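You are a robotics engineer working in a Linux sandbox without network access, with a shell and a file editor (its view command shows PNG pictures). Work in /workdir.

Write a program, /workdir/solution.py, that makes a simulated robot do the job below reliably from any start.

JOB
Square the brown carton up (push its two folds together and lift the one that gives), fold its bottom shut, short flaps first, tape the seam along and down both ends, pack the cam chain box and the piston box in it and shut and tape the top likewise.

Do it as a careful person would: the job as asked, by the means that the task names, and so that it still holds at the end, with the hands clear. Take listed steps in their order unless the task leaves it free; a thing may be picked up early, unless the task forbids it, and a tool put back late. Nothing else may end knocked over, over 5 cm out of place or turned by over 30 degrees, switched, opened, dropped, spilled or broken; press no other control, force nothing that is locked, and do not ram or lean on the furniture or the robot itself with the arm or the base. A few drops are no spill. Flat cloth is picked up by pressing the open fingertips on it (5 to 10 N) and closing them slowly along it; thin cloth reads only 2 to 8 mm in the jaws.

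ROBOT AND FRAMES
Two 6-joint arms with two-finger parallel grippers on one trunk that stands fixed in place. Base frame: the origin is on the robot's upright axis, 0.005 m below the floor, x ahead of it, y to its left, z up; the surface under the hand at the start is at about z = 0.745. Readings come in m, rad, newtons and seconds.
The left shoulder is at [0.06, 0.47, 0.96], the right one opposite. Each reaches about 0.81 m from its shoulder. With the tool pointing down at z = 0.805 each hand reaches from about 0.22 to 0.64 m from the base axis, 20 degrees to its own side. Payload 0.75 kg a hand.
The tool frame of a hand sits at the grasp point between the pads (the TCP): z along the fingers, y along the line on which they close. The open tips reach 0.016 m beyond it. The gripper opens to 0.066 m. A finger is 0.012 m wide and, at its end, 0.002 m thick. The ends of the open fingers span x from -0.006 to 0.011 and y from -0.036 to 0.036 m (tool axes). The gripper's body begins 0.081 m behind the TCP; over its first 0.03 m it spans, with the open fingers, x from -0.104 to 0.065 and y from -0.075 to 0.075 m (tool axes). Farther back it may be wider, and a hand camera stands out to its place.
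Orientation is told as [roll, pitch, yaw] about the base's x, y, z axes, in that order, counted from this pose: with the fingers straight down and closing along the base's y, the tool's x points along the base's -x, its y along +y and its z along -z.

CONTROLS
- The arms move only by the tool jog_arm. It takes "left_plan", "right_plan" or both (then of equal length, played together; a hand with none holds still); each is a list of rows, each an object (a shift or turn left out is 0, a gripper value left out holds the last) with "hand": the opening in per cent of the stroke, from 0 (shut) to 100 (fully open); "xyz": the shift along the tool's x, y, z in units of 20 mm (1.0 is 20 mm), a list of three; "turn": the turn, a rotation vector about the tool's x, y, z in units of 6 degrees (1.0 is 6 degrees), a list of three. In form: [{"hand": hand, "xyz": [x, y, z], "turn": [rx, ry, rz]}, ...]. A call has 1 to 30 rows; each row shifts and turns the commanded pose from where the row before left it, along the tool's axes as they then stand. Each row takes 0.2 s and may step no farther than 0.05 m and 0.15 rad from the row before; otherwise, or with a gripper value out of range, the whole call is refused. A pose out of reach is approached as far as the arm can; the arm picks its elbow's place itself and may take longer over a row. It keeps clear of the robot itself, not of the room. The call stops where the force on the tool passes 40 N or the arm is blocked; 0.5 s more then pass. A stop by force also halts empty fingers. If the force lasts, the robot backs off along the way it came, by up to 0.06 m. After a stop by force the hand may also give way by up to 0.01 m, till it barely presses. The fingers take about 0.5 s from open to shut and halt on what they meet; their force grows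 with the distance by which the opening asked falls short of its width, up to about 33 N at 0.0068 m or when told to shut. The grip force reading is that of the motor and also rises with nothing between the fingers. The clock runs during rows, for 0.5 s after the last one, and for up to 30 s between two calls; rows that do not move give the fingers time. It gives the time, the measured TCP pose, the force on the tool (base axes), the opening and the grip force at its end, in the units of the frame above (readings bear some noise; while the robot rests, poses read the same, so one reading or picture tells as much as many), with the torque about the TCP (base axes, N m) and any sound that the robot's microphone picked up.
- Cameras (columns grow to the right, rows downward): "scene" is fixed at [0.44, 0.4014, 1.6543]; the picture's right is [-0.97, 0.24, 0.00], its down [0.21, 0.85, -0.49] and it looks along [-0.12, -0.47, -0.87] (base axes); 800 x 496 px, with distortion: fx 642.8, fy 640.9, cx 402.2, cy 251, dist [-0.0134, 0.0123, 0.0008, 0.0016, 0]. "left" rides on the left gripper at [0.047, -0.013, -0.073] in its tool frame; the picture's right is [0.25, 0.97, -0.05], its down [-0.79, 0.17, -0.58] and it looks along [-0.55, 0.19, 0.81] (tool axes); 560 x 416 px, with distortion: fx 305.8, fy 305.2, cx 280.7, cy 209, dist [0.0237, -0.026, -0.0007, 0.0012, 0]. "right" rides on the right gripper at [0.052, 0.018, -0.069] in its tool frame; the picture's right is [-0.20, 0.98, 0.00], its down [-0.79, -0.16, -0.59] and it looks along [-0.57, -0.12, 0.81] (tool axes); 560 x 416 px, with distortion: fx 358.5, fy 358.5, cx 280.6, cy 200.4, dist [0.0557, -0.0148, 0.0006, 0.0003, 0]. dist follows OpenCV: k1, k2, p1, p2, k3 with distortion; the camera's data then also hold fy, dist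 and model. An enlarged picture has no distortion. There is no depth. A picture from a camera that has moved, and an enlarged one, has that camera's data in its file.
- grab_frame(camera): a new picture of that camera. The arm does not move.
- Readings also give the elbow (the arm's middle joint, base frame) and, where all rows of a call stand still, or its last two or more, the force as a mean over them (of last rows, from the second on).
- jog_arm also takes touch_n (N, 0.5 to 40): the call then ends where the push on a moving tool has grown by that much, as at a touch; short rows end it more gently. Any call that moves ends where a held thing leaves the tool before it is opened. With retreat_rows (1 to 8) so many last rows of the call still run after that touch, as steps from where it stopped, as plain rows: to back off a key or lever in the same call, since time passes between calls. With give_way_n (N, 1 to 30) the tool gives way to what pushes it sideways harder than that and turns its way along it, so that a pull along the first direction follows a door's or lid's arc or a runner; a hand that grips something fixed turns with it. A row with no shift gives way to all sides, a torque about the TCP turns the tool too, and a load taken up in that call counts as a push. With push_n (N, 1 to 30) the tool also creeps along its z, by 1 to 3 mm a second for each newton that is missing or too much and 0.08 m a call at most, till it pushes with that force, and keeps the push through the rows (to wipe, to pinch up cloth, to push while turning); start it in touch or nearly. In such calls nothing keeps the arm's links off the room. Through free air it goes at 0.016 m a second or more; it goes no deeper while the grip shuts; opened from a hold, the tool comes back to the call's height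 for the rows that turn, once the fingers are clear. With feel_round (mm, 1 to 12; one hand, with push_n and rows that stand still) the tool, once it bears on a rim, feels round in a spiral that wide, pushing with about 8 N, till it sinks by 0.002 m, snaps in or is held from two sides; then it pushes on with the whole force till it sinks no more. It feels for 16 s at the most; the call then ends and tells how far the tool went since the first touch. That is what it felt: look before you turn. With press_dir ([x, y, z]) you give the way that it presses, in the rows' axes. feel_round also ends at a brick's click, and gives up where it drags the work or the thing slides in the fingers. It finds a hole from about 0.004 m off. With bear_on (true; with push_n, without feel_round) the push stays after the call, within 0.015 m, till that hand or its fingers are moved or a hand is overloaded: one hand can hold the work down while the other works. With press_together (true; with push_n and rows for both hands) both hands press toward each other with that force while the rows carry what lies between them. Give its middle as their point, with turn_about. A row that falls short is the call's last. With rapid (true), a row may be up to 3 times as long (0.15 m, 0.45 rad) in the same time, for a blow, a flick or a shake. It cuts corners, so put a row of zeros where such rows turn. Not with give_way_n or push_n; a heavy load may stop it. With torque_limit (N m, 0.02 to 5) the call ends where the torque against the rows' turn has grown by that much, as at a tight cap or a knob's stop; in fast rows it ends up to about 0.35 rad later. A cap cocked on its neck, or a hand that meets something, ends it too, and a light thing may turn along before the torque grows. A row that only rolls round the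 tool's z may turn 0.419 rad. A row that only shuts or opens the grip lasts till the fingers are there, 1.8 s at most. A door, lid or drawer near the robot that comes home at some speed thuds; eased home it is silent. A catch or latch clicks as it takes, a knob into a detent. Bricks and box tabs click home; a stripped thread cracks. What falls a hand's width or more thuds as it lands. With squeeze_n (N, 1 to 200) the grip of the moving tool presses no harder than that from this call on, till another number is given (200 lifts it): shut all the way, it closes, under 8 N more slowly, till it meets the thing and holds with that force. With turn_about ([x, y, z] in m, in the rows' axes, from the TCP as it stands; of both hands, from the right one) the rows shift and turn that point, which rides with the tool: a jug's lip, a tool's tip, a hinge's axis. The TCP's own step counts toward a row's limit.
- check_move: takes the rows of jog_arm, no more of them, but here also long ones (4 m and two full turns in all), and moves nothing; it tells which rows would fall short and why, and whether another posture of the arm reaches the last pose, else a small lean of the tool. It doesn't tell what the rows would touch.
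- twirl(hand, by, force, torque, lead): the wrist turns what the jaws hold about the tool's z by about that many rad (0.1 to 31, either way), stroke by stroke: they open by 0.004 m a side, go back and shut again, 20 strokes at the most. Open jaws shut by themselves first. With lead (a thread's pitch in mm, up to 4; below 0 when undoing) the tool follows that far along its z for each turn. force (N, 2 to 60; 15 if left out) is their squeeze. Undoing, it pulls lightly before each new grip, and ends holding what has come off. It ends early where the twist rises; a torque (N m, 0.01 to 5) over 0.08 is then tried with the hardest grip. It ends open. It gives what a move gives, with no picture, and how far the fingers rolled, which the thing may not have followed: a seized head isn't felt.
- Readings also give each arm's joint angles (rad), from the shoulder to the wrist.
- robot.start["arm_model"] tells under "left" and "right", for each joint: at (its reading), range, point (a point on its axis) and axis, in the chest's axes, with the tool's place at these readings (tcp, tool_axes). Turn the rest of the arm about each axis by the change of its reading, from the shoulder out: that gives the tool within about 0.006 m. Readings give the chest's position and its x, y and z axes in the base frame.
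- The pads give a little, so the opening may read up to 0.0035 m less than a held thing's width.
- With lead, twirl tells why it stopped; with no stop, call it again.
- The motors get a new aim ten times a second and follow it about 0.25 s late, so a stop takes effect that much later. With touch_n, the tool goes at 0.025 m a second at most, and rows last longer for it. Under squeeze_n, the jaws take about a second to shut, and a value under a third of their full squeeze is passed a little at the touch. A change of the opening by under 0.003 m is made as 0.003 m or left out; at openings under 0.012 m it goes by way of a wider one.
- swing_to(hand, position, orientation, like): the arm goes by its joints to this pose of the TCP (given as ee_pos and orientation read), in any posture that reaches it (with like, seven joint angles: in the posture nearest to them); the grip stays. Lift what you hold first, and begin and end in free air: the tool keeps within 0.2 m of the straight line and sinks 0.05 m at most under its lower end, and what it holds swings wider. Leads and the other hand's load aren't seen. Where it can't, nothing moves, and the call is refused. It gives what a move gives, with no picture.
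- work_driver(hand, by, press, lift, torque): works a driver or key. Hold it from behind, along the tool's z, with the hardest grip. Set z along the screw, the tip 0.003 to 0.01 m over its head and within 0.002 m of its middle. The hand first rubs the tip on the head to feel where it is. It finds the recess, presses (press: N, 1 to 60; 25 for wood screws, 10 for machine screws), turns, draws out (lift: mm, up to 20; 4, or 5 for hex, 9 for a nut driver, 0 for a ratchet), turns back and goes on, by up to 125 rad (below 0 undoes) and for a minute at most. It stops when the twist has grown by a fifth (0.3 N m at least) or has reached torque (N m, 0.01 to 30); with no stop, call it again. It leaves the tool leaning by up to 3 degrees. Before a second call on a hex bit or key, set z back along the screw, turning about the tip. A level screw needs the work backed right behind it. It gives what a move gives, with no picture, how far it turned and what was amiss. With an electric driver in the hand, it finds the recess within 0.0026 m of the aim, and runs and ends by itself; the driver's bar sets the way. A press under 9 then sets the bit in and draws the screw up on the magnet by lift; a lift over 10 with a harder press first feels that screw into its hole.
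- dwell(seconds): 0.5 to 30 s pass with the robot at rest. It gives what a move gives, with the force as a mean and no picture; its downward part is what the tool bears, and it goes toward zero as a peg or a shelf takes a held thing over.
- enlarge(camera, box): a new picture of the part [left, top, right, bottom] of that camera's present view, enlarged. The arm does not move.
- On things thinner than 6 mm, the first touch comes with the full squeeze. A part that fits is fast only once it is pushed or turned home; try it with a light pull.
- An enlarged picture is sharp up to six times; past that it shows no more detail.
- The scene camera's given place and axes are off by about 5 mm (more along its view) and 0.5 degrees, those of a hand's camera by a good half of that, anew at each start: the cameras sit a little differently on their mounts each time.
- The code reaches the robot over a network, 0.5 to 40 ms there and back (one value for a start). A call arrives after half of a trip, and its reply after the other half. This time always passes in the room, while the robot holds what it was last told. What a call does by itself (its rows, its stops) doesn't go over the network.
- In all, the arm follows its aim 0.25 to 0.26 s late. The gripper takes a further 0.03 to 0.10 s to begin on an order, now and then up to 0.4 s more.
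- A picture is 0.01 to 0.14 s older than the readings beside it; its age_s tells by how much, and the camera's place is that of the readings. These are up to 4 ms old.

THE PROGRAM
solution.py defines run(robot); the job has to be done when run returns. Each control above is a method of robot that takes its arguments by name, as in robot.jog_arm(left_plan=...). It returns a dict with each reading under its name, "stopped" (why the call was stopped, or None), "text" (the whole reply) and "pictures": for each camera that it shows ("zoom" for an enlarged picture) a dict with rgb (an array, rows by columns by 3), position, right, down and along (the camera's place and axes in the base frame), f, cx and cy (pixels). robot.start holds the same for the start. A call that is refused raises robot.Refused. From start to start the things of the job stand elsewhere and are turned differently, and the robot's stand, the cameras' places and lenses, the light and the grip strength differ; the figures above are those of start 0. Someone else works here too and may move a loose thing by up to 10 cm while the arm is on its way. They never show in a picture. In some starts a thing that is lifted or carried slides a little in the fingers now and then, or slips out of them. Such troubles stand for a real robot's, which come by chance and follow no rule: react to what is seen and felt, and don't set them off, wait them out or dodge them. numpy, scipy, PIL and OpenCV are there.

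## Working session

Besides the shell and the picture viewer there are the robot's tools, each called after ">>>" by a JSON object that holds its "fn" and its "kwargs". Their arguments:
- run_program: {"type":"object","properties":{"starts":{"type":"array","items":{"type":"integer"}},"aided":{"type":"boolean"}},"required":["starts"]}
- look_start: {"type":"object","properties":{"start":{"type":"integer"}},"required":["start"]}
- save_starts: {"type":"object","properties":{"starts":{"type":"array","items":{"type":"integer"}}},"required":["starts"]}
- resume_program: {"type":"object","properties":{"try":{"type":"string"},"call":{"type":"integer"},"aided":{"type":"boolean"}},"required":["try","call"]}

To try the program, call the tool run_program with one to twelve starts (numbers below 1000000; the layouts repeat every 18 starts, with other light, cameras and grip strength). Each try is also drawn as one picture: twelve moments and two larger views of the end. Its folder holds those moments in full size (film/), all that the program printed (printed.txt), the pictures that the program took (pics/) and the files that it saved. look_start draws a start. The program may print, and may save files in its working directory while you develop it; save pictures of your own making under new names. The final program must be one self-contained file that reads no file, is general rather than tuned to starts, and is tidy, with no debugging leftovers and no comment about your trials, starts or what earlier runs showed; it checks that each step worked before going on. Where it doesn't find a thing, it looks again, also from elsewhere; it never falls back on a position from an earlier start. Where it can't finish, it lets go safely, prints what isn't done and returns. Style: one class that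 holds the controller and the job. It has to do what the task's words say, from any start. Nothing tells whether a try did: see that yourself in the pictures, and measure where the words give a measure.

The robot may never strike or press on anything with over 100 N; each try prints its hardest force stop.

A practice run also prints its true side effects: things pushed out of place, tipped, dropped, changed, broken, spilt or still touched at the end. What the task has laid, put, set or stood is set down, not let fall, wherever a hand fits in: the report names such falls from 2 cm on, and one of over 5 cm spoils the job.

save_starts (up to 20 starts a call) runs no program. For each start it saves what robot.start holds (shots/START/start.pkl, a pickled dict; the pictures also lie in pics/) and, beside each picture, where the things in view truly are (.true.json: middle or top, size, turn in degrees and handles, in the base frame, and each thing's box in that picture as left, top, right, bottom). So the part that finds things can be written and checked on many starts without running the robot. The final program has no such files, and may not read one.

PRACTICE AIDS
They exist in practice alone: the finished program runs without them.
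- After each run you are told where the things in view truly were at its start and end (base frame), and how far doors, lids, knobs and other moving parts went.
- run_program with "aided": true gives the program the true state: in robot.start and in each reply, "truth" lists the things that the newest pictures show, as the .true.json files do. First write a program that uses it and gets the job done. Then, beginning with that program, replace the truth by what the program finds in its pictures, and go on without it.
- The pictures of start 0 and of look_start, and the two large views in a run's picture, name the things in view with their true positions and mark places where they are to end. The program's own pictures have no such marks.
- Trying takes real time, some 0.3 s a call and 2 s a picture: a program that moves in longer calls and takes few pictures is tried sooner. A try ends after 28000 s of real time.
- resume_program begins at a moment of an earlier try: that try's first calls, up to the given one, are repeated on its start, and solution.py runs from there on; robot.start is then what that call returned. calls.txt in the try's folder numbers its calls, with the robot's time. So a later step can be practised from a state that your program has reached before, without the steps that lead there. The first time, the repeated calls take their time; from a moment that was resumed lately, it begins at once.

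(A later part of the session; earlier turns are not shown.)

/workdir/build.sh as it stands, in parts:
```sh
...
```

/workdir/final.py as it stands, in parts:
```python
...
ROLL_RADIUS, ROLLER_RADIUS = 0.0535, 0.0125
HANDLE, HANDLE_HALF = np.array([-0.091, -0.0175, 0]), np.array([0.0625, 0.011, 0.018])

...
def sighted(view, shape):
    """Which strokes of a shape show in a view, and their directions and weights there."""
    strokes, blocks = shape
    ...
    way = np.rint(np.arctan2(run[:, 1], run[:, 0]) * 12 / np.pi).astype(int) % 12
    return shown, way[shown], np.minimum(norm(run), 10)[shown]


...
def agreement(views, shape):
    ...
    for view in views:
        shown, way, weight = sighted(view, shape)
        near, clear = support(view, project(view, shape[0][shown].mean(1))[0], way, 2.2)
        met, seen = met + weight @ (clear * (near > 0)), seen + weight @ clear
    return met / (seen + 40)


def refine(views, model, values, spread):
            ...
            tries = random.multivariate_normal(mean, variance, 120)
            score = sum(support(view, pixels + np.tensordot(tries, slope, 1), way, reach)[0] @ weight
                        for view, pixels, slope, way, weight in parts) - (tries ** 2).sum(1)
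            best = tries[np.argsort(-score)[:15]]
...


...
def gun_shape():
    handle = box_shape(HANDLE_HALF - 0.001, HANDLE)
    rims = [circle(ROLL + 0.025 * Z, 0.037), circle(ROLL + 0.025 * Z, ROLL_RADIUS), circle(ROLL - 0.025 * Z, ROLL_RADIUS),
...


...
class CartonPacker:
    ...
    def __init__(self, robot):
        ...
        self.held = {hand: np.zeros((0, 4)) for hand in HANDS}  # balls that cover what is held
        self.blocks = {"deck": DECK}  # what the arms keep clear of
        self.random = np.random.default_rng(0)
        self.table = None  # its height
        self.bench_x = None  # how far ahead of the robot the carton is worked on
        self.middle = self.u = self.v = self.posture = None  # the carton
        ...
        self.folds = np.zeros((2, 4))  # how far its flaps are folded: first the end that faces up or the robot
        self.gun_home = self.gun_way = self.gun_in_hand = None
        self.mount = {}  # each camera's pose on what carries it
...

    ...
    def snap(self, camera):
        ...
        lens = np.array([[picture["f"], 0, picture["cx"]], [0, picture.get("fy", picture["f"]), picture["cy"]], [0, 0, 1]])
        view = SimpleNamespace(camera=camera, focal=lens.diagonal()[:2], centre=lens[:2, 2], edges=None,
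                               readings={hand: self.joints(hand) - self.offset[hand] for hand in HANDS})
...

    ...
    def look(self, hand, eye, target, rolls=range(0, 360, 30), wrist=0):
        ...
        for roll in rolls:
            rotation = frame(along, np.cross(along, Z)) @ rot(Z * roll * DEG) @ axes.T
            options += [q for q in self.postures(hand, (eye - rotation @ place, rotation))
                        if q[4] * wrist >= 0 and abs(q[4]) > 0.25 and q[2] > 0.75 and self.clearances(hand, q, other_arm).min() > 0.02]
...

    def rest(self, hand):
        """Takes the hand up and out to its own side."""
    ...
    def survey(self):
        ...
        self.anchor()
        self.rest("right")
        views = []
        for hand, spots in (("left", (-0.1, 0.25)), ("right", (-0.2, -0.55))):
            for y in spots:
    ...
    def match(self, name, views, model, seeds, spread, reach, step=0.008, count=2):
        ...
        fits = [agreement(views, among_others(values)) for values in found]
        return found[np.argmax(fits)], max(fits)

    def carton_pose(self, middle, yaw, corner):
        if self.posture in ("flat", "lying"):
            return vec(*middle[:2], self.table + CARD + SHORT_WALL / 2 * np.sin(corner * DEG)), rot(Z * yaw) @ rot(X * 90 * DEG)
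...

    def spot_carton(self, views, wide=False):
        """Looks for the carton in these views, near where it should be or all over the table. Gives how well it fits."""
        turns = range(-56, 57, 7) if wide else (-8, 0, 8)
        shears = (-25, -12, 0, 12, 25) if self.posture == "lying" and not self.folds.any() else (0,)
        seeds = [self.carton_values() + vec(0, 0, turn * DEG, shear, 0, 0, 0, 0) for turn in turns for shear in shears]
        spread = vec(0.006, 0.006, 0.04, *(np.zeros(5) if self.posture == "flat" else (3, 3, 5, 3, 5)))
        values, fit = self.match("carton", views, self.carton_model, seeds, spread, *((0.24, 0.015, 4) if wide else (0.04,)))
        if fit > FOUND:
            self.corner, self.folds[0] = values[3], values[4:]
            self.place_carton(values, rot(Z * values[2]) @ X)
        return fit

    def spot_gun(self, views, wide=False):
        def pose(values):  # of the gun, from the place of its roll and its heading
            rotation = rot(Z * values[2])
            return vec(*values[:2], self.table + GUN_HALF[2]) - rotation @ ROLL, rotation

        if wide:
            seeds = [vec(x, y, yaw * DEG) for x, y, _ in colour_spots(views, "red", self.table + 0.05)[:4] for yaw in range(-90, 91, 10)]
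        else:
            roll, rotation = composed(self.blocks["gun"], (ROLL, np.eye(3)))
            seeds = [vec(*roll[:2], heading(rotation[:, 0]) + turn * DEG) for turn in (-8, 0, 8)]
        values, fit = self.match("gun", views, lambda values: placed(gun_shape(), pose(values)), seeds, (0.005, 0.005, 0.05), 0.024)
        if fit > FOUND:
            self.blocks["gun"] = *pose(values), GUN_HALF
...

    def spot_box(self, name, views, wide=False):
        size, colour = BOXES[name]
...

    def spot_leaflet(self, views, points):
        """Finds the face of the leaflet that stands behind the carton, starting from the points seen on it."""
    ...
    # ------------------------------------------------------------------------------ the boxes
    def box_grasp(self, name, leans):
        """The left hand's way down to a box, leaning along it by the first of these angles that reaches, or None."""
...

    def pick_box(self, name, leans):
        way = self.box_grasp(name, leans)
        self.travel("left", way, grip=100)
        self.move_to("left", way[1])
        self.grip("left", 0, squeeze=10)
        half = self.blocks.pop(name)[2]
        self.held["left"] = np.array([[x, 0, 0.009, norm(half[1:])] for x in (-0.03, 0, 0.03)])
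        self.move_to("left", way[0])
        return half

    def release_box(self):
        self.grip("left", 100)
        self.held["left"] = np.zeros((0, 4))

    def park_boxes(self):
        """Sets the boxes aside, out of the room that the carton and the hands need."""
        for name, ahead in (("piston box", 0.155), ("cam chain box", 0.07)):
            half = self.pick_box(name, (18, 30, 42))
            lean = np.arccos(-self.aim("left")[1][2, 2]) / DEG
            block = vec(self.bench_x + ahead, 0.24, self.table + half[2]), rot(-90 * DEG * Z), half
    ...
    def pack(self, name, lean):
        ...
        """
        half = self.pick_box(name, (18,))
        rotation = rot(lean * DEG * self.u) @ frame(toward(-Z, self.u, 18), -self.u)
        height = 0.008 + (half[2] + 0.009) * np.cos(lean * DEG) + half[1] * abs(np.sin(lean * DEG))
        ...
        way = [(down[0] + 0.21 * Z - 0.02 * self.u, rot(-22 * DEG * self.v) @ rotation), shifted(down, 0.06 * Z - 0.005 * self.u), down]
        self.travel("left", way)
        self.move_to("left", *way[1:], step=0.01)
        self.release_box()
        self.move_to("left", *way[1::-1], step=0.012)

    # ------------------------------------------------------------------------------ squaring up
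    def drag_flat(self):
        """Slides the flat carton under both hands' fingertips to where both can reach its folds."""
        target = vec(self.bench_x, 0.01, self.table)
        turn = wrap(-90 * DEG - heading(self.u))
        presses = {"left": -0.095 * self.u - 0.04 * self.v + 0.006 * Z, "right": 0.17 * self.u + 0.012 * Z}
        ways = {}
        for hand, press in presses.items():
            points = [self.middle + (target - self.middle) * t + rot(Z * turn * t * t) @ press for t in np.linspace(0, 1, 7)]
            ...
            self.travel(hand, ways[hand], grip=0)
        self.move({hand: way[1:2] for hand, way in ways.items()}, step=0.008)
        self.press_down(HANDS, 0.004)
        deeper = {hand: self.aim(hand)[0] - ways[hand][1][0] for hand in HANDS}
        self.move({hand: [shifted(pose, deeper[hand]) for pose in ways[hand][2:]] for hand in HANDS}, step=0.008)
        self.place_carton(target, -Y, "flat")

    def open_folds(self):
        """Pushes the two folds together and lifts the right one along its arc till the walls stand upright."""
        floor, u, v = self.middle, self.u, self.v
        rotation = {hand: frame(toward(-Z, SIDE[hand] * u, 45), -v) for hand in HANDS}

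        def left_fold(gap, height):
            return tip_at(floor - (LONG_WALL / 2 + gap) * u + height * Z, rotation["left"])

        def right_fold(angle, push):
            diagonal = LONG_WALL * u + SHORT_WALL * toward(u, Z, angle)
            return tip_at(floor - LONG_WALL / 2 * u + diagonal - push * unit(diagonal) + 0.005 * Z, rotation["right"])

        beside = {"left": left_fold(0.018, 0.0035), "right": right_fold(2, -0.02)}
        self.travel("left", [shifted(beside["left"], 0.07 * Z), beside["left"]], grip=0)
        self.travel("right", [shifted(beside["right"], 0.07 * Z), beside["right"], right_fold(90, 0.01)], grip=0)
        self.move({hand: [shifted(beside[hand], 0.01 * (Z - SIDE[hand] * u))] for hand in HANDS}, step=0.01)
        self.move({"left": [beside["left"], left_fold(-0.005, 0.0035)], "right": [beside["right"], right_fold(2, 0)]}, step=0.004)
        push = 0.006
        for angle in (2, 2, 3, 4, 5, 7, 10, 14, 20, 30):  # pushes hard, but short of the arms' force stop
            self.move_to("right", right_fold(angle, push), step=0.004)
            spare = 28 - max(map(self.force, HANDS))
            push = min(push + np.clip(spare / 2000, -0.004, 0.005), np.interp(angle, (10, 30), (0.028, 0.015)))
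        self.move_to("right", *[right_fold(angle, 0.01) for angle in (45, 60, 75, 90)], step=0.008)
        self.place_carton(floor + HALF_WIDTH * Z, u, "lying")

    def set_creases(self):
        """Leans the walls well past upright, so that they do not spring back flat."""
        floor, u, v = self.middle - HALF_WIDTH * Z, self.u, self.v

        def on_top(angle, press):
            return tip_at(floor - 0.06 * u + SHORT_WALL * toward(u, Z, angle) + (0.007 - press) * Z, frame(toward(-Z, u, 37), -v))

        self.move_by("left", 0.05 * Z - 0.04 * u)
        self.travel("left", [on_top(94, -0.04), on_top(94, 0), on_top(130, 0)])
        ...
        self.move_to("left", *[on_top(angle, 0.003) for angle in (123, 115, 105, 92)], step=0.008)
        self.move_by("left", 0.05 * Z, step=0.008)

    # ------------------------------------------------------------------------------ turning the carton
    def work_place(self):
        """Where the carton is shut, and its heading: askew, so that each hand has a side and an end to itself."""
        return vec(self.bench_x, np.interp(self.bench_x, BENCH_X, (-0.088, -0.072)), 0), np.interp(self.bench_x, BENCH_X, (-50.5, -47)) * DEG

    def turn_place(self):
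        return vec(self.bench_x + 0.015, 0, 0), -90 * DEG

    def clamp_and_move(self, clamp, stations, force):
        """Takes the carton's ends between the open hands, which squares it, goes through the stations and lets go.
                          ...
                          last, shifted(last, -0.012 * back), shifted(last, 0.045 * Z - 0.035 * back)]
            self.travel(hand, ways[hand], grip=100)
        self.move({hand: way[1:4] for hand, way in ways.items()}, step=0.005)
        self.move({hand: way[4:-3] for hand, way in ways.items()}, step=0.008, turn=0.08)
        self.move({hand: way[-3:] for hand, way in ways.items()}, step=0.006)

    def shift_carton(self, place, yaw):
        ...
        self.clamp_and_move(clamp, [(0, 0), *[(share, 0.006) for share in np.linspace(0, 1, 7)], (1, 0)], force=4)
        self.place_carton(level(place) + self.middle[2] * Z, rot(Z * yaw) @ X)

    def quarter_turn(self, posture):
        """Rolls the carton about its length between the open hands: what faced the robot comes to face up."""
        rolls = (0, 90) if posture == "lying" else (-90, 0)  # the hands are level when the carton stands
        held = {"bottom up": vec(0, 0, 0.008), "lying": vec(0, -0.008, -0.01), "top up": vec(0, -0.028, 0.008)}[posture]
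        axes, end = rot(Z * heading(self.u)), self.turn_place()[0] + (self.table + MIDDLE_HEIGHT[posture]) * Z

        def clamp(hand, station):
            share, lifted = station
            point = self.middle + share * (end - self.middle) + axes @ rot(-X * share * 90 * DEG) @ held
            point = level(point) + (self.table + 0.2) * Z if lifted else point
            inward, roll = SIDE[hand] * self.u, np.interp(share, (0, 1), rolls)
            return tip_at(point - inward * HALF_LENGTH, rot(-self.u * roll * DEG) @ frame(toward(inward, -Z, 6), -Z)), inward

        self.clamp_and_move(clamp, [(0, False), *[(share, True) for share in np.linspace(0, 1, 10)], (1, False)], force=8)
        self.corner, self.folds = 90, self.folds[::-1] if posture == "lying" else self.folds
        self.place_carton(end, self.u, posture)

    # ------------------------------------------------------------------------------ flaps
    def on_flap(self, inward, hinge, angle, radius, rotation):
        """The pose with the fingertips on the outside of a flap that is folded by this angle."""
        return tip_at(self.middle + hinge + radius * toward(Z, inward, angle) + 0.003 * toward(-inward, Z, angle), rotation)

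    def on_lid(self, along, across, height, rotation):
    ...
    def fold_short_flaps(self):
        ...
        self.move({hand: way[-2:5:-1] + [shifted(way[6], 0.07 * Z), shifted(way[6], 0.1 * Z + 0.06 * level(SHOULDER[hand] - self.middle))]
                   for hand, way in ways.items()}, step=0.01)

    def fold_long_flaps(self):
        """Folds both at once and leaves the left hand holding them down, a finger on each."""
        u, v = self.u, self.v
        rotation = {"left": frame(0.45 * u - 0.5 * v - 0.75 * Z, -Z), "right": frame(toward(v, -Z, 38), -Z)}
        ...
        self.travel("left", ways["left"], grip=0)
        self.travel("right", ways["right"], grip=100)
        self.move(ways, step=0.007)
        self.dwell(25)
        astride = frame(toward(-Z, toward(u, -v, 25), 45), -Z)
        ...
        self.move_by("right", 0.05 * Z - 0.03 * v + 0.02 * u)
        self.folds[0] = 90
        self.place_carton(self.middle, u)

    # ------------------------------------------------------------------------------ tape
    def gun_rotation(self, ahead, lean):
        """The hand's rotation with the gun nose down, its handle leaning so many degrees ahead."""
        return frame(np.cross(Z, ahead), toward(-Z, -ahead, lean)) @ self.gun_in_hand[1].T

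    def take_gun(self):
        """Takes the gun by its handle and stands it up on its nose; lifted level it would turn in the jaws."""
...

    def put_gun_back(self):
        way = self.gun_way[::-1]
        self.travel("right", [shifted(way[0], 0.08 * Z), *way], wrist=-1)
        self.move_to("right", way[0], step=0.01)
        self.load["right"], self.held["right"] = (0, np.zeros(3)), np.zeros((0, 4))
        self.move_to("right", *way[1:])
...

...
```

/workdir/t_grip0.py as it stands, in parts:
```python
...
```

View /workdir/view/a.png

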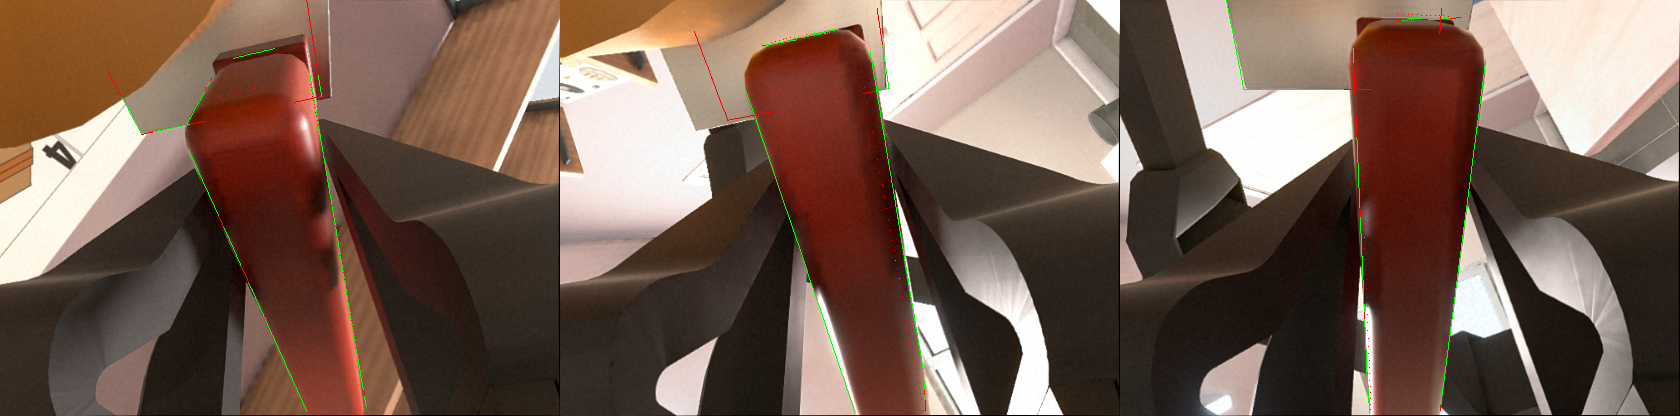

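```bash
cd /workdir; python3 - <<'E'
from ed import *
# tolerance grows for near things
rep('''    """Which strokes of a shape show in a view, and their directions and weights there."""''','''    """Which strokes of a shape show in a view, and their directions, their weights and how far they may be off."""''')
rep("    return shown, way[shown], np.minimum(norm(run), 10)[shown]","    return shown, way[shown], np.minimum(norm(run), 10)[shown], np.maximum(1, view.near / depth[shown, 0])")
rep('''        shown, way, weight = sighted(view, shape)
        near, clear = support(view, project(view, shape[0][shown].mean(1))[0], way, 2.2)''','''        shown, way, weight, slack = sighted(view, shape)
        near, clear = support(view, project(view, shape[0][shown].mean(1))[0], way, 2.2 * slack)''')
rep('''            shown, way, weight = sighted(view, shape)
            pixels = project(view, middles[:, shown])[0]
            parts.append((view, pixels[0], (pixels[1:] - pixels[0]) / 0.1, way, weight * lookup(view.clear, pixels[0])))''','''            shown, way, weight, slack = sighted(view, shape)
            pixels = project(view, middles[:, shown])[0]
            parts.append((view, pixels[0], (pixels[1:] - pixels[0]) / 0.1, way, weight * lookup(view.clear, pixels[0]), slack))''')
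rep('''way, reach)[0] @ weight
                        for view, pixels, slope, way, weight in parts)''','''way, reach * slack)[0] @ weight
                        for view, pixels, slope, way, weight, slack in parts)''')
rep("            shown, way, weight = sighted(view, shape)\n            few","            shown, way, weight, _ = sighted(view, shape)\n            few")
rep("edges=None,","edges=None, near=0.33,")
rep("sh,way,w=sighted(v,shape); e=project(v,shape[0][sh])[0]; near,cl=support(v,e.mean(1),way,2.2)","sh,way,w,sl=sighted(v,shape); e=project(v,shape[0][sh])[0]; near,cl=support(v,e.mean(1),way,2.2*sl)",['vw.py'])
rep("v.st,v.stack,v.edges=st,stack,None;","v.st,v.stack,v.edges,v.near=st,stack,None,.33;",['vw.py'])
rep("np.array([-0.091, -0.0175, 0]), np.array([0.0625, 0.011, 0.018])","np.array([-0.0885, -0.0175, 0]), np.array([0.065, 0.011, 0.018])")
rep("HANDLE_HALF - 0.001","HANDLE_HALF - 0.0015")
E
cat > t_zone.py <<'E'
import os; os.system('./build.sh')
from feas import *
def balls(bx,z0=.74,ty=.01):
    c=CartonPacker(Rb); c.bench_x=bx; m,yaw=c.work_place(); s=F(z0,(m[0],m[1],yaw/D)); u=rot(Z*yaw)@X; R={}
    def T(n,*a):
        o=s.test(n,*a); R[n+str(len(R))]=np.vstack([b for *_,b in s.rec])
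        if o: print('  ',o)
    s.force=lambda h:20
    s.place_carton(A(bx,ty,z0),-Y,'lying'); s.middle=A(bx,ty,z0); T('open_folds'); s.middle=A(bx,ty,z0+HALF_WIDTH); T('set_creases'); s.corner=90
    for posture in ('bottom up','top up'):
        s.place_carton(A(s.bench_x+.015*(posture=='top up'),ty*(posture!='top up'),0),-Y,'lying'); T('quarter_turn',posture)
        if posture=='top up':
            T('shift_carton',m,yaw); s.pick_box=lambda n,l:BOXES[n][0]/2; T('pack','cam chain box',20); T('pack','piston box',-16)
        T('fold_short_flaps')
        if posture!='top up': T('shift_carton',m,yaw)
        T('fold_long_flaps'); s.gun_in_hand=-GUN_IN_TOOL@GUN_GRIP,GUN_IN_TOOL; s.op['right']=.022
        s.held['right']=np.array([[*GUN_IN_TOOL@(p-GUN_GRIP),r] for p,r in [*[(ROLL+rot(Z*a)@A(.05,0,z),.004) for a in np.arange(0,6.3,.4) for z in (-.026,.026)],(GUN_GRIP-.09*X,.022)]])
        T('tape_seam'); s.held['right']=np.zeros((0,4))
        if posture=='bottom up': T('shift_carton',*s.turn_place()); T('quarter_turn','lying')
    return R
if __name__=='__main__':
  for bx in (.34,.395):
    R=balls(bx); print(bx)
    for a in (-40,-28,-14,0,14,28):
        n=rot(Z*a*D)@toward(X,-Z,20); k=max(R,key=lambda k:(R[k][:,:3]@n+R[k][:,3]).max()); b=R[k][np.argmax(R[k][:,:3]@n+R[k][:,3])]; print(a,k,fm((b[:3]+n*b[3]-A(bx,0,.74))*1e3))
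  B=np.vstack([*balls(.38).values(),*balls(.38,ty=.06).values()]); B=B[B[:,2]-B[:,3]<.74+.09]
  print('y\\x',*[f'{x*100:3.0f}' for x in np.arange(-.16,.2,.02)])
  for y in np.arange(.14,.5,.02):
    o=[]
    for x in np.arange(-.16,.2,.02):
        d=np.maximum(norm(B[:,:2]-A(.38+x,y))-.01,0); k=d<B[:,3]; o.append(f'{((B[k,2]-np.sqrt(B[k,3]**2-d[k]**2)).min()-.74)*1e3:3.0f}' if k.any() else '  .')
    print(f'{y*100:3.0f}',*o)
E
python3 t_zone.py
```

```text
   tape_seam G9.71
   quarter_t d-1
   fold_long s10
   tape_seam G9.83
0.34
-40 tape_seam15 (162 -427 167)
-28 tape_seam15 (222 -314 109)
-14 tape_seam15 (222 -313 109)
0 tape_seam15 (212 -300 79)
14 shift_carton10 (197 303 214)
28 shift_carton10 (197 319 229)
   fold_long s8
   tape_seam G9.68
   pack r585 j6
   tape_seam G9.85
0.395
-40 tape_seam15 (291 -376 204)
-28 tape_seam15 (294 -373 204)
-14 tape_seam15 (295 -368 204)
0 tape_seam15 (296 -363 204)
14 shift_carton10 (197 303 214)
28 shift_carton10 (197 319 229)
   tape_seam G9.68
   pack j7
   tape_seam G9.84
   tape_seam G9.68
   pack j7
   tape_seam G9.84
y\x -16 -14 -12 -10  -8  -6  -4  -2  -0   2   4   6   8  10  12  14  16  18
 14   .   .   .   .  81  82  54  19   6  10  77  74   .   .   .   .   .   .
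 16   .   .   .   .  81  63  50  23  12  17  50  72   .   .   .   .   .   .
 18   .   .   .   .   .  44  42  26   2  12  36  65  70  77  82  84   .   .
 20   .  86  82   .   .  41  36  16  10  13  30  63  64  64  69  86   .   .
 22  83  69  67  73  77  26  20  20  12  18  21  43  64  63  66  75   .   .
 24  78  67  66  67  73  30  20  20  19  19  19  70  70  67  66  71   .   .
 26  98  72  67  68  80  42  33  26  20  19  21  67  64  63  66  70   .   .
 28 101  75  67  68  81  51  20  19  20  26  64  73  66  63  68  82   .   .
 30   .  71  66  66  76  63  22  20  20  23  64  75  74  73  76   .   .   .
 32   .  80  69  71  74  60  35  33  29  31  58  65  78  75  82   .   .   .
 34   .  90  81  81  73  60  46  35  33  33  57  63   .   .   .   .   .   .
 36   .   .  91  91  87  67  60  59  63  57  57  63   .   .   .   .   .   .
 38   .   .   .   .  90  67  58  57  62  63  63  73   .   .   .   .   .   .
 40   .   .   .   . 120  66  58  57  61  82   .   .   .   .   .   .   .   .
 42   .   .   .   .   .  77  64  62  69  94   .   .   .   .   .   .   .   .
 44   .   .   .   .   .  82  73  72  77  98   .   .   .   .   .   .   .   .
 46   .   .   .   .   . 102  82  80  89   .   .   .   .   .   .   .   .   .
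 48   .   .   .   .   .   . 118 112   .   .   .   .   .   .   .   .   .   .
```

```bash
cd /workdir && python3 - <<'E'
from ed import *
# ---------------- cameras
redef('survey','')
s=open('parts/15_cameras.py').read().rstrip('\n')+'\n\n'; open('parts/15_cameras.py','w').write(s)
rep('''            rotation = frame(along, np.cross(along, Z)) @ rot(Z * roll * DEG) @ axes.T
''','''            rotation = frame(along, np.cross(along, Z)) @ rot(Z * roll * DEG) @ rot(-X * 5 * DEG) @ axes.T  # above the fingers
''')
rep('''    def rest(self, hand):''','''    def overview(self, hand):
        """Views from above of the hand's half of the table."""
        stations = {"left": ((0.48, 0.42), (0.22, 0.2), (0, -0.1)), "right": ((-0.55, -0.55), (-0.3, -0.2))}[hand]
        return [view for y, target in stations for view in self.look(hand, vec(0.32, y, 1.2), vec(0.42, target, 0.75))]

    def rest(self, hand):''')
# ---------------- finding
rep('''        if self.posture in ("flat", "lying"):''','''        if self.posture == "lying":''')
redef('spot_carton','''
    def spot_carton(self, views, wide=False):
        """Looks for the carton near where it should be, or all over the table. Gives its values and how well they fit."""
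        flat = self.corner < 5
        seeds = [self.carton_values() + vec(0, 0, turn * DEG, shear, 0, 0, 0, 0) for turn in (range(-49, 50, 7) if wide else (-7, 0, 7))
                 for shear in ((0,) if flat or self.folds[:, 0].max() > 45 else (-12, 0, 12))]
        spread = vec(0.006, 0.006, 0.04, *(np.zeros(5) if flat else (3, 4, 6, 4, 6)))
        return self.match("carton", views, self.carton_model, seeds, spread, *((0.225, 0.015, 4) if wide else (0.04,)))

    def note_carton(self, views, wide=False, others=()):
        """Notes where the views show the carton, in the state that it should have or in one of the others.

        A state is a posture, the angle between the walls and the folds. Gives how well the best one fits.
        """
        before, results = (self.posture, self.corner, self.folds), []
        for self.posture, self.corner, self.folds in (before, *others):
            results.append((*self.spot_carton(views, wide), self.posture, self.folds[1]))
        values, fit, posture, far_folds = max(results, key=lambda result: result[1])
        self.posture, self.corner, self.folds = before
        if fit > FOUND:
            self.corner, self.folds = values[3], np.array([values[4:], far_folds])
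            self.place_carton(values, rot(Z * values[2]) @ X, posture)
        return fit
''')
redef('spot_gun','''
    def note_gun(self, views, wide=False):
        def pose(values):  # of the gun, from the place of its roll and its heading
            rotation = rot(Z * values[2])
            return vec(*values[:2], self.table + GUN_HALF[2]) - rotation @ ROLL, rotation

        if wide:
            seeds = [vec(x, y, yaw * DEG) for x, y, _ in colour_spots(views, "red", self.table + 0.05)[:4] for yaw in range(0, 360, 10)]
        else:
            roll, rotation = composed(self.blocks["gun"], (ROLL, np.eye(3)))
            seeds = [vec(*roll[:2], heading(rotation[:, 0]) + turn * DEG) for turn in (-8, 0, 8)]
        values, fit = self.match("gun", views, lambda values: placed(gun_shape(), pose(values)), seeds, (0.005, 0.005, 0.05), 0.024)
        if fit > FOUND:
            self.blocks["gun"] = *pose(values), GUN_HALF
        return fit
''')
redef('spot_box','''
    def note_box(self, name, views, wide=False):
        size, colour = BOXES[name]

        def block(values):  # from x, y, the heading and which of its sizes is the height
            upright = round(values[3])
            half = vec(*np.delete(size, upright), size[upright]) / 2
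            return vec(*values[:2], self.table + half[2]), rot(Z * values[2]), half

        if wide:
            spots = colour_spots(views, colour, self.table + size[2])
            spots = spots[block_distance(np.c_[spots, np.zeros(len(spots))], self.blocks["gun"]) > 0.005]
            seeds = [vec(x, y, yaw * DEG, upright) for x, y, _ in spots[:6] for yaw in range(0, 180, 15) for upright in range(3)]
        else:
            middle, rotation, half = self.blocks[name]
            seeds = [vec(*middle[:2], heading(rotation[:, 0]) + turn * DEG, (half > half[2]).sum()) for turn in (-12, 0, 12)]
        values, fit = self.match(name, views, lambda values: placed(box_shape(block(values)[2]), block(values)), seeds,
                                 (0.003, 0.003, 0.08, 0), 0.018, 0.006, 8 if wide else 2)
        if fit > FOUND:
            self.blocks[name] = block(values)
        return fit
''')
rep("def spot_leaflet(","def note_leaflet(")
rep("        return found[np.argmax(fits)], max(fits)","        return (found[np.argmax(fits)], max(fits)) if found else (None, 0)")
s=open('parts/20_vision.py').read()
s+='''    def note(self, name, views, wide=False, others=()):
        """Notes where the views show a thing, and tells whether they do."""
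        if name == "carton":
            return self.note_carton(views, wide, others) > FOUND
        return (self.note_gun(views, wide) if name == "gun" else self.note_box(name, views, wide)) > FOUND

    def views_of(self, name):
        """Views of the place where a thing should be."""
        middle, _, half = self.blocks[name]
        if name == "carton":
            eyes = {hand: middle + vec(-0.07, 0.21 * SIDE[hand], 0.36) for hand in HANDS}
        else:
            hand = "right" if name == "gun" else "left"
            eyes = {hand: middle + 0.08 * unit(level(SHOULDER[hand] - middle)) + (0.22 + 0.7 * half[0]) * Z}
        return [view for hand, eye in eyes.items() for view in self.look(hand, eye, middle)] + [self.snap("scene")]

    def find(self, name, others=(), hands=HANDS):
        """Looks for a thing where it should be; failing that, round that place and then all over the table."""
        for again in (False, True, True):
            views = self.views_of(name)
            if len(views) > 1 and self.note(name, views, others=others):
                return views
            for hand in hands * again:
                self.rest(hand)
            for hand in hands * again:
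                views += self.overview(hand)
                self.rest(hand)
            self.note(name, views, True, others)
        raise RuntimeError(f"the {name} is not to be seen")

    def confirm(self, name, hands):
        """Makes sure, with the hands about to touch it, that a thing is still where it was."""
        views = [self.snap(camera) for camera in (*hands, "scene")]

    def map_table(self, views):
        """Notes the points to the left of the carton at which the views show anything but bare table."""
        grid = np.stack(np.meshgrid(np.arange(0.15, 0.75, 0.01), np.arange(0, 0.75, 0.01), [self.table], indexing="ij"), -1)[:, :, 0]
        loose = [(middle, axes, half + 0.015) for middle, axes, half in (self.blocks[name] for name in ("carton", *BOXES))]
        bare = seen = 0
        for view in views:
            pixels = project(view, grid)[0]
            covered, clear = hidden(view.eye, grid.reshape(-1, 3), loose).reshape(grid.shape[:2]), lookup(view.clear, pixels) > 0
            colour = np.log(lookup(cv2.blur(view.rgb, (5, 5)), pixels) + 12.0) @ np.array([[1, 0, 0], [-1, 1, 0.2], [0, -1, 0]])
            sample = colour[clear & ~covered & (norm(level(grid) - vec(0.45, 0.15, 0)) < 0.15)]
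            if len(sample) > 100:
                bare, seen = bare + (clear & (covered | (norm(colour - np.median(sample, 0)) < 0.17))), seen + clear
        self.taken = grid[cv2.medianBlur(np.uint8(bare <= 0.4 * seen), 3) > 0]

    def survey(self):
        """Looks over the table in many postures, keeping well above all on it. Calibrates and finds the things."""
        self.blocks = {"deck": DECK, "table": (vec(0.6, 0, 0.75), np.eye(3), vec(0.5, 1.2, 0.1)),
                       "background": (vec(0.82, -0.2, 0.85), np.eye(3), vec(0.29, 0.45, 0.18))}
        self.anchor()
        self.rest("right")
        above, aslant = [], []
        for hand in HANDS:
            above += self.overview(hand)
            for *eye, roll, wrist in SURVEY[hand]:
                aslant += self.look(hand, vec(*eye), vec(0.66, -0.15, 0.84), (roll - 15, roll, roll + 15), wrist)
            self.rest(hand)
        above.append(self.snap("scene"))
        self.take_stock(above, aslant)
        self.anchor()

    def take_stock(self, above, aslant):
        points = self.calibrate(above + aslant)
        self.table = 0.74
        self.place_carton(vec(0.42, -0.22, 0), -Y, "lying")
        rough = self.spot_carton(above, wide=True)[0]
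        self.place_carton(rough, rot(Z * rough[2]) @ X)
        self.level_table(above + aslant)
        for name in ("carton", "gun", *BOXES):
            if not self.note(name, above, wide=name != "carton"):
                raise RuntimeError(f"the {name} is not to be seen")
        if self.note_leaflet(aslant, points) > 0.7 * FOUND:
            del self.blocks["background"]
        self.map_table(above)
        self.blocks["table"] = vec(0.6, 0, self.table - 0.05), np.eye(3), vec(0.5, 1.2, 0.05)
        self.blocks["left clutter"] = vec(0.7, 0.8, self.table), np.eye(3), vec(0.4, 0.4, 0.1)
        self.blocks["right clutter"] = vec(0.7, -1.05, self.table), np.eye(3), vec(0.4, 0.4, 0.08)
        self.gun_home = self.blocks["gun"]
        for self.bench_x in np.linspace(*BENCH_X[::-1], 12):  # as far from the deck as the leaflet allows
            hand = between(*[(point, np.eye(3)) for point in (vec(0.222, -0.313, 0.109), vec(0.295, -0.37, 0.204))], 1)
            share = np.interp(self.bench_x, BENCH_X, (0, 1))
            outermost = np.array([vec(0.222, -0.313, 0.109, 0) + share * vec(0.073, -0.057, 0.095, 0), (0.152, 0.125, 0, 0), (0.152, -0.125, 0, 0)])
            if block_distance(outermost + vec(self.bench_x, 0, self.table, 0.025), self.blocks.get("leaflet") or self.blocks["background"]).min() > 0:
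                break

'''
s=s.replace('''            hand = between(*[(point, np.eye(3)) for point in (vec(0.222, -0.313, 0.109), vec(0.295, -0.37, 0.204))], 1)
''','')
open('parts/20_vision.py','w').write(s)
rep('''        self.table = None  # its height
''','''        self.table = self.taken = None  # its height, and points on it where nothing can be set down
        self.packed, self.taped = set(), set()
''')
# ---------------- job
redef('box_grasp','''
    def box_grasp(self, block, leans):
        """The left hand's way down to a box, leaning along it by the first of these angles that reaches, or None."""
        middle, rotation, half = block
        tcp = level(middle) + (self.table + half[2] + 0.009) * Z
        outward = rotation[:, 0] * np.sign(rotation[:, 0] @ (tcp - SHOULDER["left"]))
        for lean, along in itertools.product(leans, (outward, -outward)):
            grasp = tcp, frame(toward(-Z, along, lean), -along)
            way = [shifted(grasp, -0.09 * grasp[1][:, 2]), grasp]
            if self.entries("left", way):
                return way
        return None
''')
redef('pick_box','''
    def pick_box(self, name, leans):
        self.find(name)
        way = self.box_grasp(self.blocks[name], leans)
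        if way is None:
            raise RuntimeError(f"the {name} is out of reach")
        self.travel("left", way, grip=100)
        self.confirm(name, ["left"])
        self.move_to("left", way[1])
        self.grip("left", 0, squeeze=10)
        half = self.blocks[name][2]
        if abs(self.opening("left") - 2 * half[1]) > 0.008:
            self.grip("left", 100)
            raise RuntimeError(f"the fingers missed the {name}")
        self.carried["left"] = name, self.blocks.pop(name), way
        self.held["left"] = np.array([[x, 0, 0.009, norm(half[1:])] for x in (-0.03, 0, 0.03)])
        self.move_to("left", way[0])
        return half
''')
redef('release_box','''
    def release(self, hand, block=None):
        """Opens the fingers; what they held is now at this block, or else about where it was taken."""
        name, origin, _ = self.carried.pop(hand)
        self.blocks[name], self.held[hand], self.load[hand] = block or origin, np.zeros((0, 4)), (0, np.zeros(3))
        self.grip(hand, 100)

    def is_aside(self, block):
        """Whether a box is out of the room that the carton and the hands need."""
        middle, rotation, half = block
        ends = np.array([[*middle + side * (half[0] - half[1]) * rotation[:, 0], 1.2 * half[1]] for side in (-1, 1)])
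        rooms = [(self.open_place(), np.eye(3), vec(0.5, 0.23, 1)), (vec(self.bench_x - 0.015, 0, 0), np.eye(3), vec(0.08, 0.39, 1))]
        return all(block_distance(ends, room).min() > 0 for room in rooms) and self.box_grasp(block, (18,)) is not None

    def parking(self, name):
        """The block where a box has the most room when it is set aside."""
        half, options = self.blocks[name][2], []
        for x, y in itertools.product(np.arange(0.25, 0.62, 0.015), np.arange(0.2, 0.62, 0.015)):
            middle = vec(x, y, self.table + half[2])
            for turn in (-40, 0, 40):
                block = middle, rot(Z * (heading(middle - SHOULDER["left"]) + turn * DEG)), half + vec(0, 0.015, 0)
                near = [placed(box_shape(self.blocks[other][2]), self.blocks[other])[0][:, 0] for other in ("carton", *BOXES) if other != name]
                points = np.vstack([self.taken, *near])
                room = block_distance(np.c_[points, np.zeros(len(points))], block).min()
                options.append((min(room, 0.035) - 0.02 * norm(middle - self.blocks[name][0]), block))
        for _, (middle, rotation, _) in sorted(options, key=lambda option: -option[0]):
            if self.is_aside((middle, rotation, half + 0.008)):
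                return middle, rotation, half
        raise RuntimeError(f"there is no room for the {name}")
''')
redef('park_boxes','''
    def park_box(self, name):
        middle, rotation, _ = self.parking(name)
        half = self.pick_box(name, (18, 30, 42))
        lean = np.arccos(-self.aim("left")[1][2, 2]) / DEG
        down = level(middle) + (self.table + half[2] + 0.009) * Z, frame(toward(-Z, rotation[:, 0], lean), -rotation[:, 0])
        self.travel("left", [shifted(down, 0.1 * Z), down])
        self.move_to("left", down, step=0.012)
        self.release("left", (down[0] - 0.009 * Z, rotation, half))
        self.move_by("left", 0.1 * Z)
''')
rep('''        self.blocks = {"deck": DECK}  # what''','''        self.carried = {}  # for a hand that holds a thing: its name, where it was and the way that it was taken
        self.blocks = {"deck": DECK}  # what''')
rep('''        half = self.pick_box(name, (18,))
''','''        self.rest("right")
        half = self.pick_box(name, (18,))
''')
rep('''        self.travel("left", way)
        self.move_to("left", *way[1:], step=0.01)
        self.release_box()
        self.move_to("left", *way[1::-1], step=0.012)
''','''        self.travel("left", way)
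        self.confirm("carton", HANDS)
        self.move_to("left", *way[1:], step=0.01)
        self.release("left")
        self.move_to("left", *way[1::-1], step=0.012)
        views = self.find("carton")
        views += self.look("left", self.middle - 0.1 * self.u + 0.36 * Z, self.middle)
        spots = colour_spots(views[-1:], BOXES[name][1], self.table + 2 * half[2])
        if not any((abs((spot - self.middle) @ np.c_[self.u, self.v]) < (HALF_LENGTH, HALF_WIDTH)).all() for spot in spots):
            raise RuntimeError(f"the {name} is not in the carton")
        self.packed.add(name)
        del self.blocks[name]
''')
rep('''    def drag_flat(self):''','''    def open_place(self):
        """Where the flat carton is opened: both hands reach its folds there, and the gun is not in their way."""
        middle, rotation, half = self.gun_home
        return vec(self.bench_x, np.clip(middle[1] + abs(rotation[1]) @ half + 0.36, -0.075, -0.01), 0)

    def floor(self):
        """The middle of the wall that the lying carton rests on."""
        return level(self.middle) - SHORT_WALL / 2 * np.cos(self.corner * DEG) * self.u + self.table * Z

    def drag_flat(self):''')
rep('''        target = vec(self.bench_x, 0.01, self.table)
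        turn = wrap(-90 * DEG - heading(self.u))
        presses = {"left": -0.095 * self.u - 0.04 * self.v + 0.006 * Z, "right": 0.17 * self.u + 0.012 * Z}
''','''        target = self.open_place() + self.middle[2] * Z
        turn = wrap(-90 * DEG - heading(self.u))
        presses = {"left": -0.18 * self.u - 0.04 * self.v, "right": 0.085 * self.u + 0.006 * Z}
''')
rep('''        self.move({hand: way[1:2] for hand, way in ways.items()}, step=0.008)
''','''        self.confirm("carton", HANDS)
        self.move({hand: way[1:2] for hand, way in ways.items()}, step=0.008)
''')
rep('''        self.place_carton(target, -Y, "flat")
''','''        self.place_carton(target, -Y)
        self.find("carton")
''')
redef('open_folds','''
    def open_folds(self):
        """Pushes the two folds together and lifts the right one along its arc till the walls stand upright."""
        floor, u, v, start = self.floor(), self.u, self.v, self.corner
        rotation = {hand: frame(toward(-Z, SIDE[hand] * u, 45), -v) for hand in HANDS}
        raised = dict.fromkeys(HANDS, 0)  # by how much a hand must aim higher to meet its fold

        def at_fold(hand, push, angle=start, height=0):
            diagonal = LONG_WALL * u + SHORT_WALL * toward(u, Z, angle)
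            point = push * u + 0.004 * Z if hand == "left" else diagonal - push * unit(diagonal) + 0.005 * Z
            return tip_at(floor - LONG_WALL / 2 * u + point + (height + raised[hand]) * Z, rotation[hand])

        for hand in HANDS:
            self.travel(hand, [at_fold(hand, -0.022, height=0.07), at_fold(hand, -0.022, 2), at_fold(hand, 0.01, 90)], grip=0)
        self.confirm("carton", HANDS)
        self.move({hand: [at_fold(hand, -0.022)] for hand in HANDS}, step=0.008)
        if start < 5:  # the folds are only a few millimetres high, so each hand feels for the table first
            self.press_down(HANDS, 0.003)
            wanted = {hand: self.tip(hand)[2] + {"left": 0.003, "right": 0.009}[hand] for hand in HANDS}
            raised = {hand: self.tip(hand)[2] - self.table - 0.0015 for hand in HANDS}
            for push in (-0.022, -0.016, -0.01, -0.005):
                self.move({hand: [at_fold(hand, push)] for hand in HANDS}, step=0.003)
                raised = {hand: raised[hand] + 0.6 * (wanted[hand] - self.tip(hand)[2]) for hand in HANDS}
        self.move({"left": [at_fold("left", 0.005)], "right": [at_fold("right", 0)]}, step=0.004)
        push = 0.006
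        for angle in start + vec(0, 0, 1, 2, 3, 5, 8, 12, 18, 28):  # pushes hard, but short of the arms' force stop
            self.move_to("right", at_fold("right", push, angle), step=0.004)
            spare = 28 - max(map(self.force, HANDS))
            push = min(push + np.clip(spare / 2000, -0.004, 0.005), np.interp(angle, (10, 30), (0.028, 0.015)))
        self.move_to("right", *[at_fold("right", 0.01, angle) for angle in np.linspace(start + 28, 90, 5)[1:]], step=0.008)
        self.corner = 90
        self.place_carton(floor, u)
''')
rep("floor, u, v = self.middle - HALF_WIDTH * Z, self.u, self.v","floor, u, v = self.floor(), self.u, self.v")
rep('''        self.move_by("left", 0.05 * Z, step=0.008)
''','''        self.move_by("left", 0.05 * Z, step=0.008)
        self.corner = 97

    def square_up(self):
        self.open_folds()
        self.set_creases()
        self.find("carton")
''')
rep('''    def clamp_and_move(self, clamp, stations, force):''','''    def is_at(self, place, yaw, slack):
        return norm(level(self.middle - place)) < slack and abs(wrap(heading(self.u) - yaw)) * HALF_LENGTH < slack

    def clamp_and_move(self, clamp, stations, force):''')
rep('''        self.move({hand: way[1:4] for hand, way in ways.items()}, step=0.005)
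''','''        self.confirm("carton", HANDS)
        self.move({hand: way[1:4] for hand, way in ways.items()}, step=0.005)
''')
rep('''        self.place_carton(level(place) + self.middle[2] * Z, rot(Z * yaw) @ X)
''','''        self.place_carton(place, rot(Z * yaw) @ X)
        self.find("carton")
''')
redef('quarter_turn','''
    def quarter_turn(self, posture):
        """Rolls the carton about its length between the open hands: what faced the robot comes to face up."""
        rolls = (0, 90) if posture == "lying" else (-90, 0)  # the hands are level when the carton stands
        held = {"bottom up": vec(0, 0, 0.008), "lying": vec(0, -0.008, -0.01), "top up": vec(0, -0.028, 0.008)}[posture]
        place, yaw = self.turn_place()
        end = place + (self.table + MIDDLE_HEIGHT[posture]) * Z

        def clamp(hand, station):
            share, lifted = station
            axes = rot(Z * (heading(self.u) + share * wrap(yaw - heading(self.u))))
            point = self.middle + share * (end - self.middle) + axes @ rot(-X * share * 90 * DEG) @ held
            point = level(point) + (self.table + 0.2) * Z if lifted else point
            inward, roll = SIDE[hand] * axes[:, 0], np.interp(share, (0, 1), rolls)
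            return tip_at(point - inward * HALF_LENGTH, rot(-axes[:, 0] * roll * DEG) @ frame(toward(inward, -Z, 6), -Z)), inward

        self.clamp_and_move(clamp, [(0, False), *[(share, True) for share in np.linspace(0, 1, 10)], (1, False)], force=8)
        before = self.posture, self.corner, self.folds
        self.corner, self.folds = 90, self.folds[::-1] if posture == "lying" else self.folds
        self.place_carton(end, rot(Z * yaw) @ X, posture)
        self.find("carton", others=[before])
''')
rep('''            self.travel(hand, ways[hand], grip=100)
        self.move(ways, step=0.007)
''','''            self.travel(hand, ways[hand], grip=100)
        self.confirm("carton", HANDS)
        self.move(ways, step=0.007)
''')
rep('''                   for hand, way in ways.items()}, step=0.01)
''','''                   for hand, way in ways.items()}, step=0.01)
        before = self.posture, self.corner, self.folds.copy()
        self.folds[0, 1::2] = 88
        self.find("carton", others=[before])
''')
rep('''        self.travel("right", ways["right"], grip=100)
''','''        self.travel("right", ways["right"], grip=100)
        self.confirm("carton", HANDS)
''')
rep('''        self.folds[0] = 90
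        self.place_carton(self.middle, u)
''','''        self.folds[0] = 90
        self.place_carton(self.middle, u)
        views = self.look("right", self.middle + 0.2 * u - 0.16 * v + 0.3 * Z, self.middle) + [self.snap("left"), self.snap("scene")]
        if not self.note("carton", views) or self.folds[0, ::2].min() < 80:
            raise RuntimeError("the long flaps are not down")
''')
redef('take_gun','''
    def gun_way(self, block):
        """The right hand's poses from the lying gun's handle till the gun stands on its nose."""
        middle, axes, _ = block
        place, inside = self.gun_in_hand
        grasp = middle - axes @ inside.T @ place, axes @ inside.T
        toe, pivot = place + inside @ GUN_TOE, middle + axes @ GUN_TOE + 0.002 * Z
        upright = pivot, self.gun_rotation(rot(Z * 130 * DEG) @ unit(level(pivot - SHOULDER["right"])), 35)
        return grasp, toe, pivot, upright

    def take_gun(self):
        """Takes the gun by its handle and stands it up on its nose; lifted level it would turn in the jaws."""
        self.find("gun", hands=("right",))
        middle, axes, _ = self.blocks["gun"]
        tcp = middle + axes @ GUN_GRIP
        aside = unit(level(tcp - SHOULDER["right"])) * (8 * DEG + self.offset["right"][3])  # spares the forearm's stop
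        grasp = tcp, rot(aside) @ axes @ GUN_IN_TOOL
        inside = (rot(Y * (aside @ axes[:, 1])) @ GUN_IN_TOOL).T
        self.gun_in_hand = -inside @ GUN_GRIP, inside
        toe = inside @ (GUN_TOE - GUN_GRIP)
        pivot = level(tcp + grasp[1] @ toe) + (self.table + 0.002) * Z
        upright = pivot, self.gun_rotation(rot(Z * 130 * DEG) @ unit(level(pivot - SHOULDER["right"])), 35)
        way = [grasp] + [(pivot - rotation @ toe, rotation) for _, rotation in between(grasp, upright, 10)]
        self.travel("right", [shifted(grasp, 0.08 * Z), *way], grip=80, wrist=-1)
        self.confirm("gun", ["right"])
        self.move_to("right", grasp)
        self.grip("right", 0)
        if abs(self.opening("right") - 2 * HANDLE_HALF[1]) > 0.005:
            self.grip("right", 100)
            raise RuntimeError("the fingers missed the gun's handle")
        self.carried["right"] = "gun", self.blocks.pop("gun"), way
        self.move_to("right", *way[1:])
        self.load["right"] = 0.26, inside @ (0.02 * X - GUN_GRIP)
        cover = [(ROLL, 0.06), (ROLLER, 0.03), (vec(0.09, -0.03, 0), 0.035), (GUN_GRIP - 0.05 * X, 0.025), (GUN_GRIP - 0.09 * X, 0.025)]
        self.held["right"] = np.array([[*inside @ (place - GUN_GRIP), radius] for place, radius in cover])
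        self.move_by("right", 0.08 * Z)
''')
redef('gun_way','')
redef('put_gun_back','''
    def put_gun_back(self):
        way = self.carried["right"][2][::-1]
        self.travel("right", [shifted(way[0], 0.08 * Z), *way], wrist=-1)
        self.move_to("right", way[0], step=0.01)
        self.load["right"] = 0, np.zeros(3)
        self.move_to("right", *way[1:])
        self.release("right")
        self.move_by("right", 0.08 * Z)
''')
rep("self.gun_home = self.gun_way = self.gun_in_hand","self.gun_home = self.gun_in_hand")
s=open('parts/30_job.py').read()
s+='''
    def shut_and_tape(self):
        self.fold_long_flaps()
        self.take_gun()
        self.tape_seam()
        self.put_gun_back()
        self.find("carton", others=[(self.posture, self.corner, np.array([(55, 88, 55, 88), self.folds[1]]))])
        if self.folds[0, ::2].min() < 78:
            raise RuntimeError("the tape does not hold the flaps")
        self.taped.add(self.posture)

    # ------------------------------------------------------------------------------ the job
    def stages(self):
        """The job's stages in their order: what each is, whether it is done, and what does it."""
        def to_place(what, place, slack):
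            return what, lambda: self.is_at(*place(), slack), lambda: self.shift_carton(*place())

        def turning(what, posture):
            return what, lambda: self.posture == posture, lambda: self.quarter_turn(posture)

        def parking(name):
            return f"setting the {name} aside", lambda: self.is_aside(self.blocks[name]), lambda: self.park_box(name)

        def packing(name, lean):
            return f"packing the {name}", lambda: name in self.packed, lambda: self.pack(name, lean)

        def shutting(side):
            yield f"folding the {side}'s short flaps", lambda: self.folds[0, 1::2].min() > 80, self.fold_short_flaps
            yield to_place(f"placing the carton to shut its {side}", self.work_place, 0.012)
            yield f"shutting and taping the {side}", lambda: side + " up" in self.taped, self.shut_and_tape

        return [("finding the things", lambda: self.bench_x is not None, self.survey),
                parking("piston box"), parking("cam chain box"),
                ("placing the flat carton", lambda: self.is_at(self.open_place(), -90 * DEG, 0.02), self.drag_flat),
                ("squaring the carton up", lambda: self.corner > 70, self.square_up),
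                turning("standing it bottom up", "bottom up"), *shutting("bottom"),
                to_place("placing it to turn it", self.turn_place, 0.025),
                turning("laying it on its side", "lying"), turning("standing it top up", "top up"),
                to_place("placing it to pack it", self.work_place, 0.009),
                packing("cam chain box", 20), packing("piston box", -16), *shutting("top")]
'''
open('parts/30_job.py','w').write(s)
E
./build.sh; python3 -c "import final"; grep -n '"flat"' final.py
```

```text
(no output)
```

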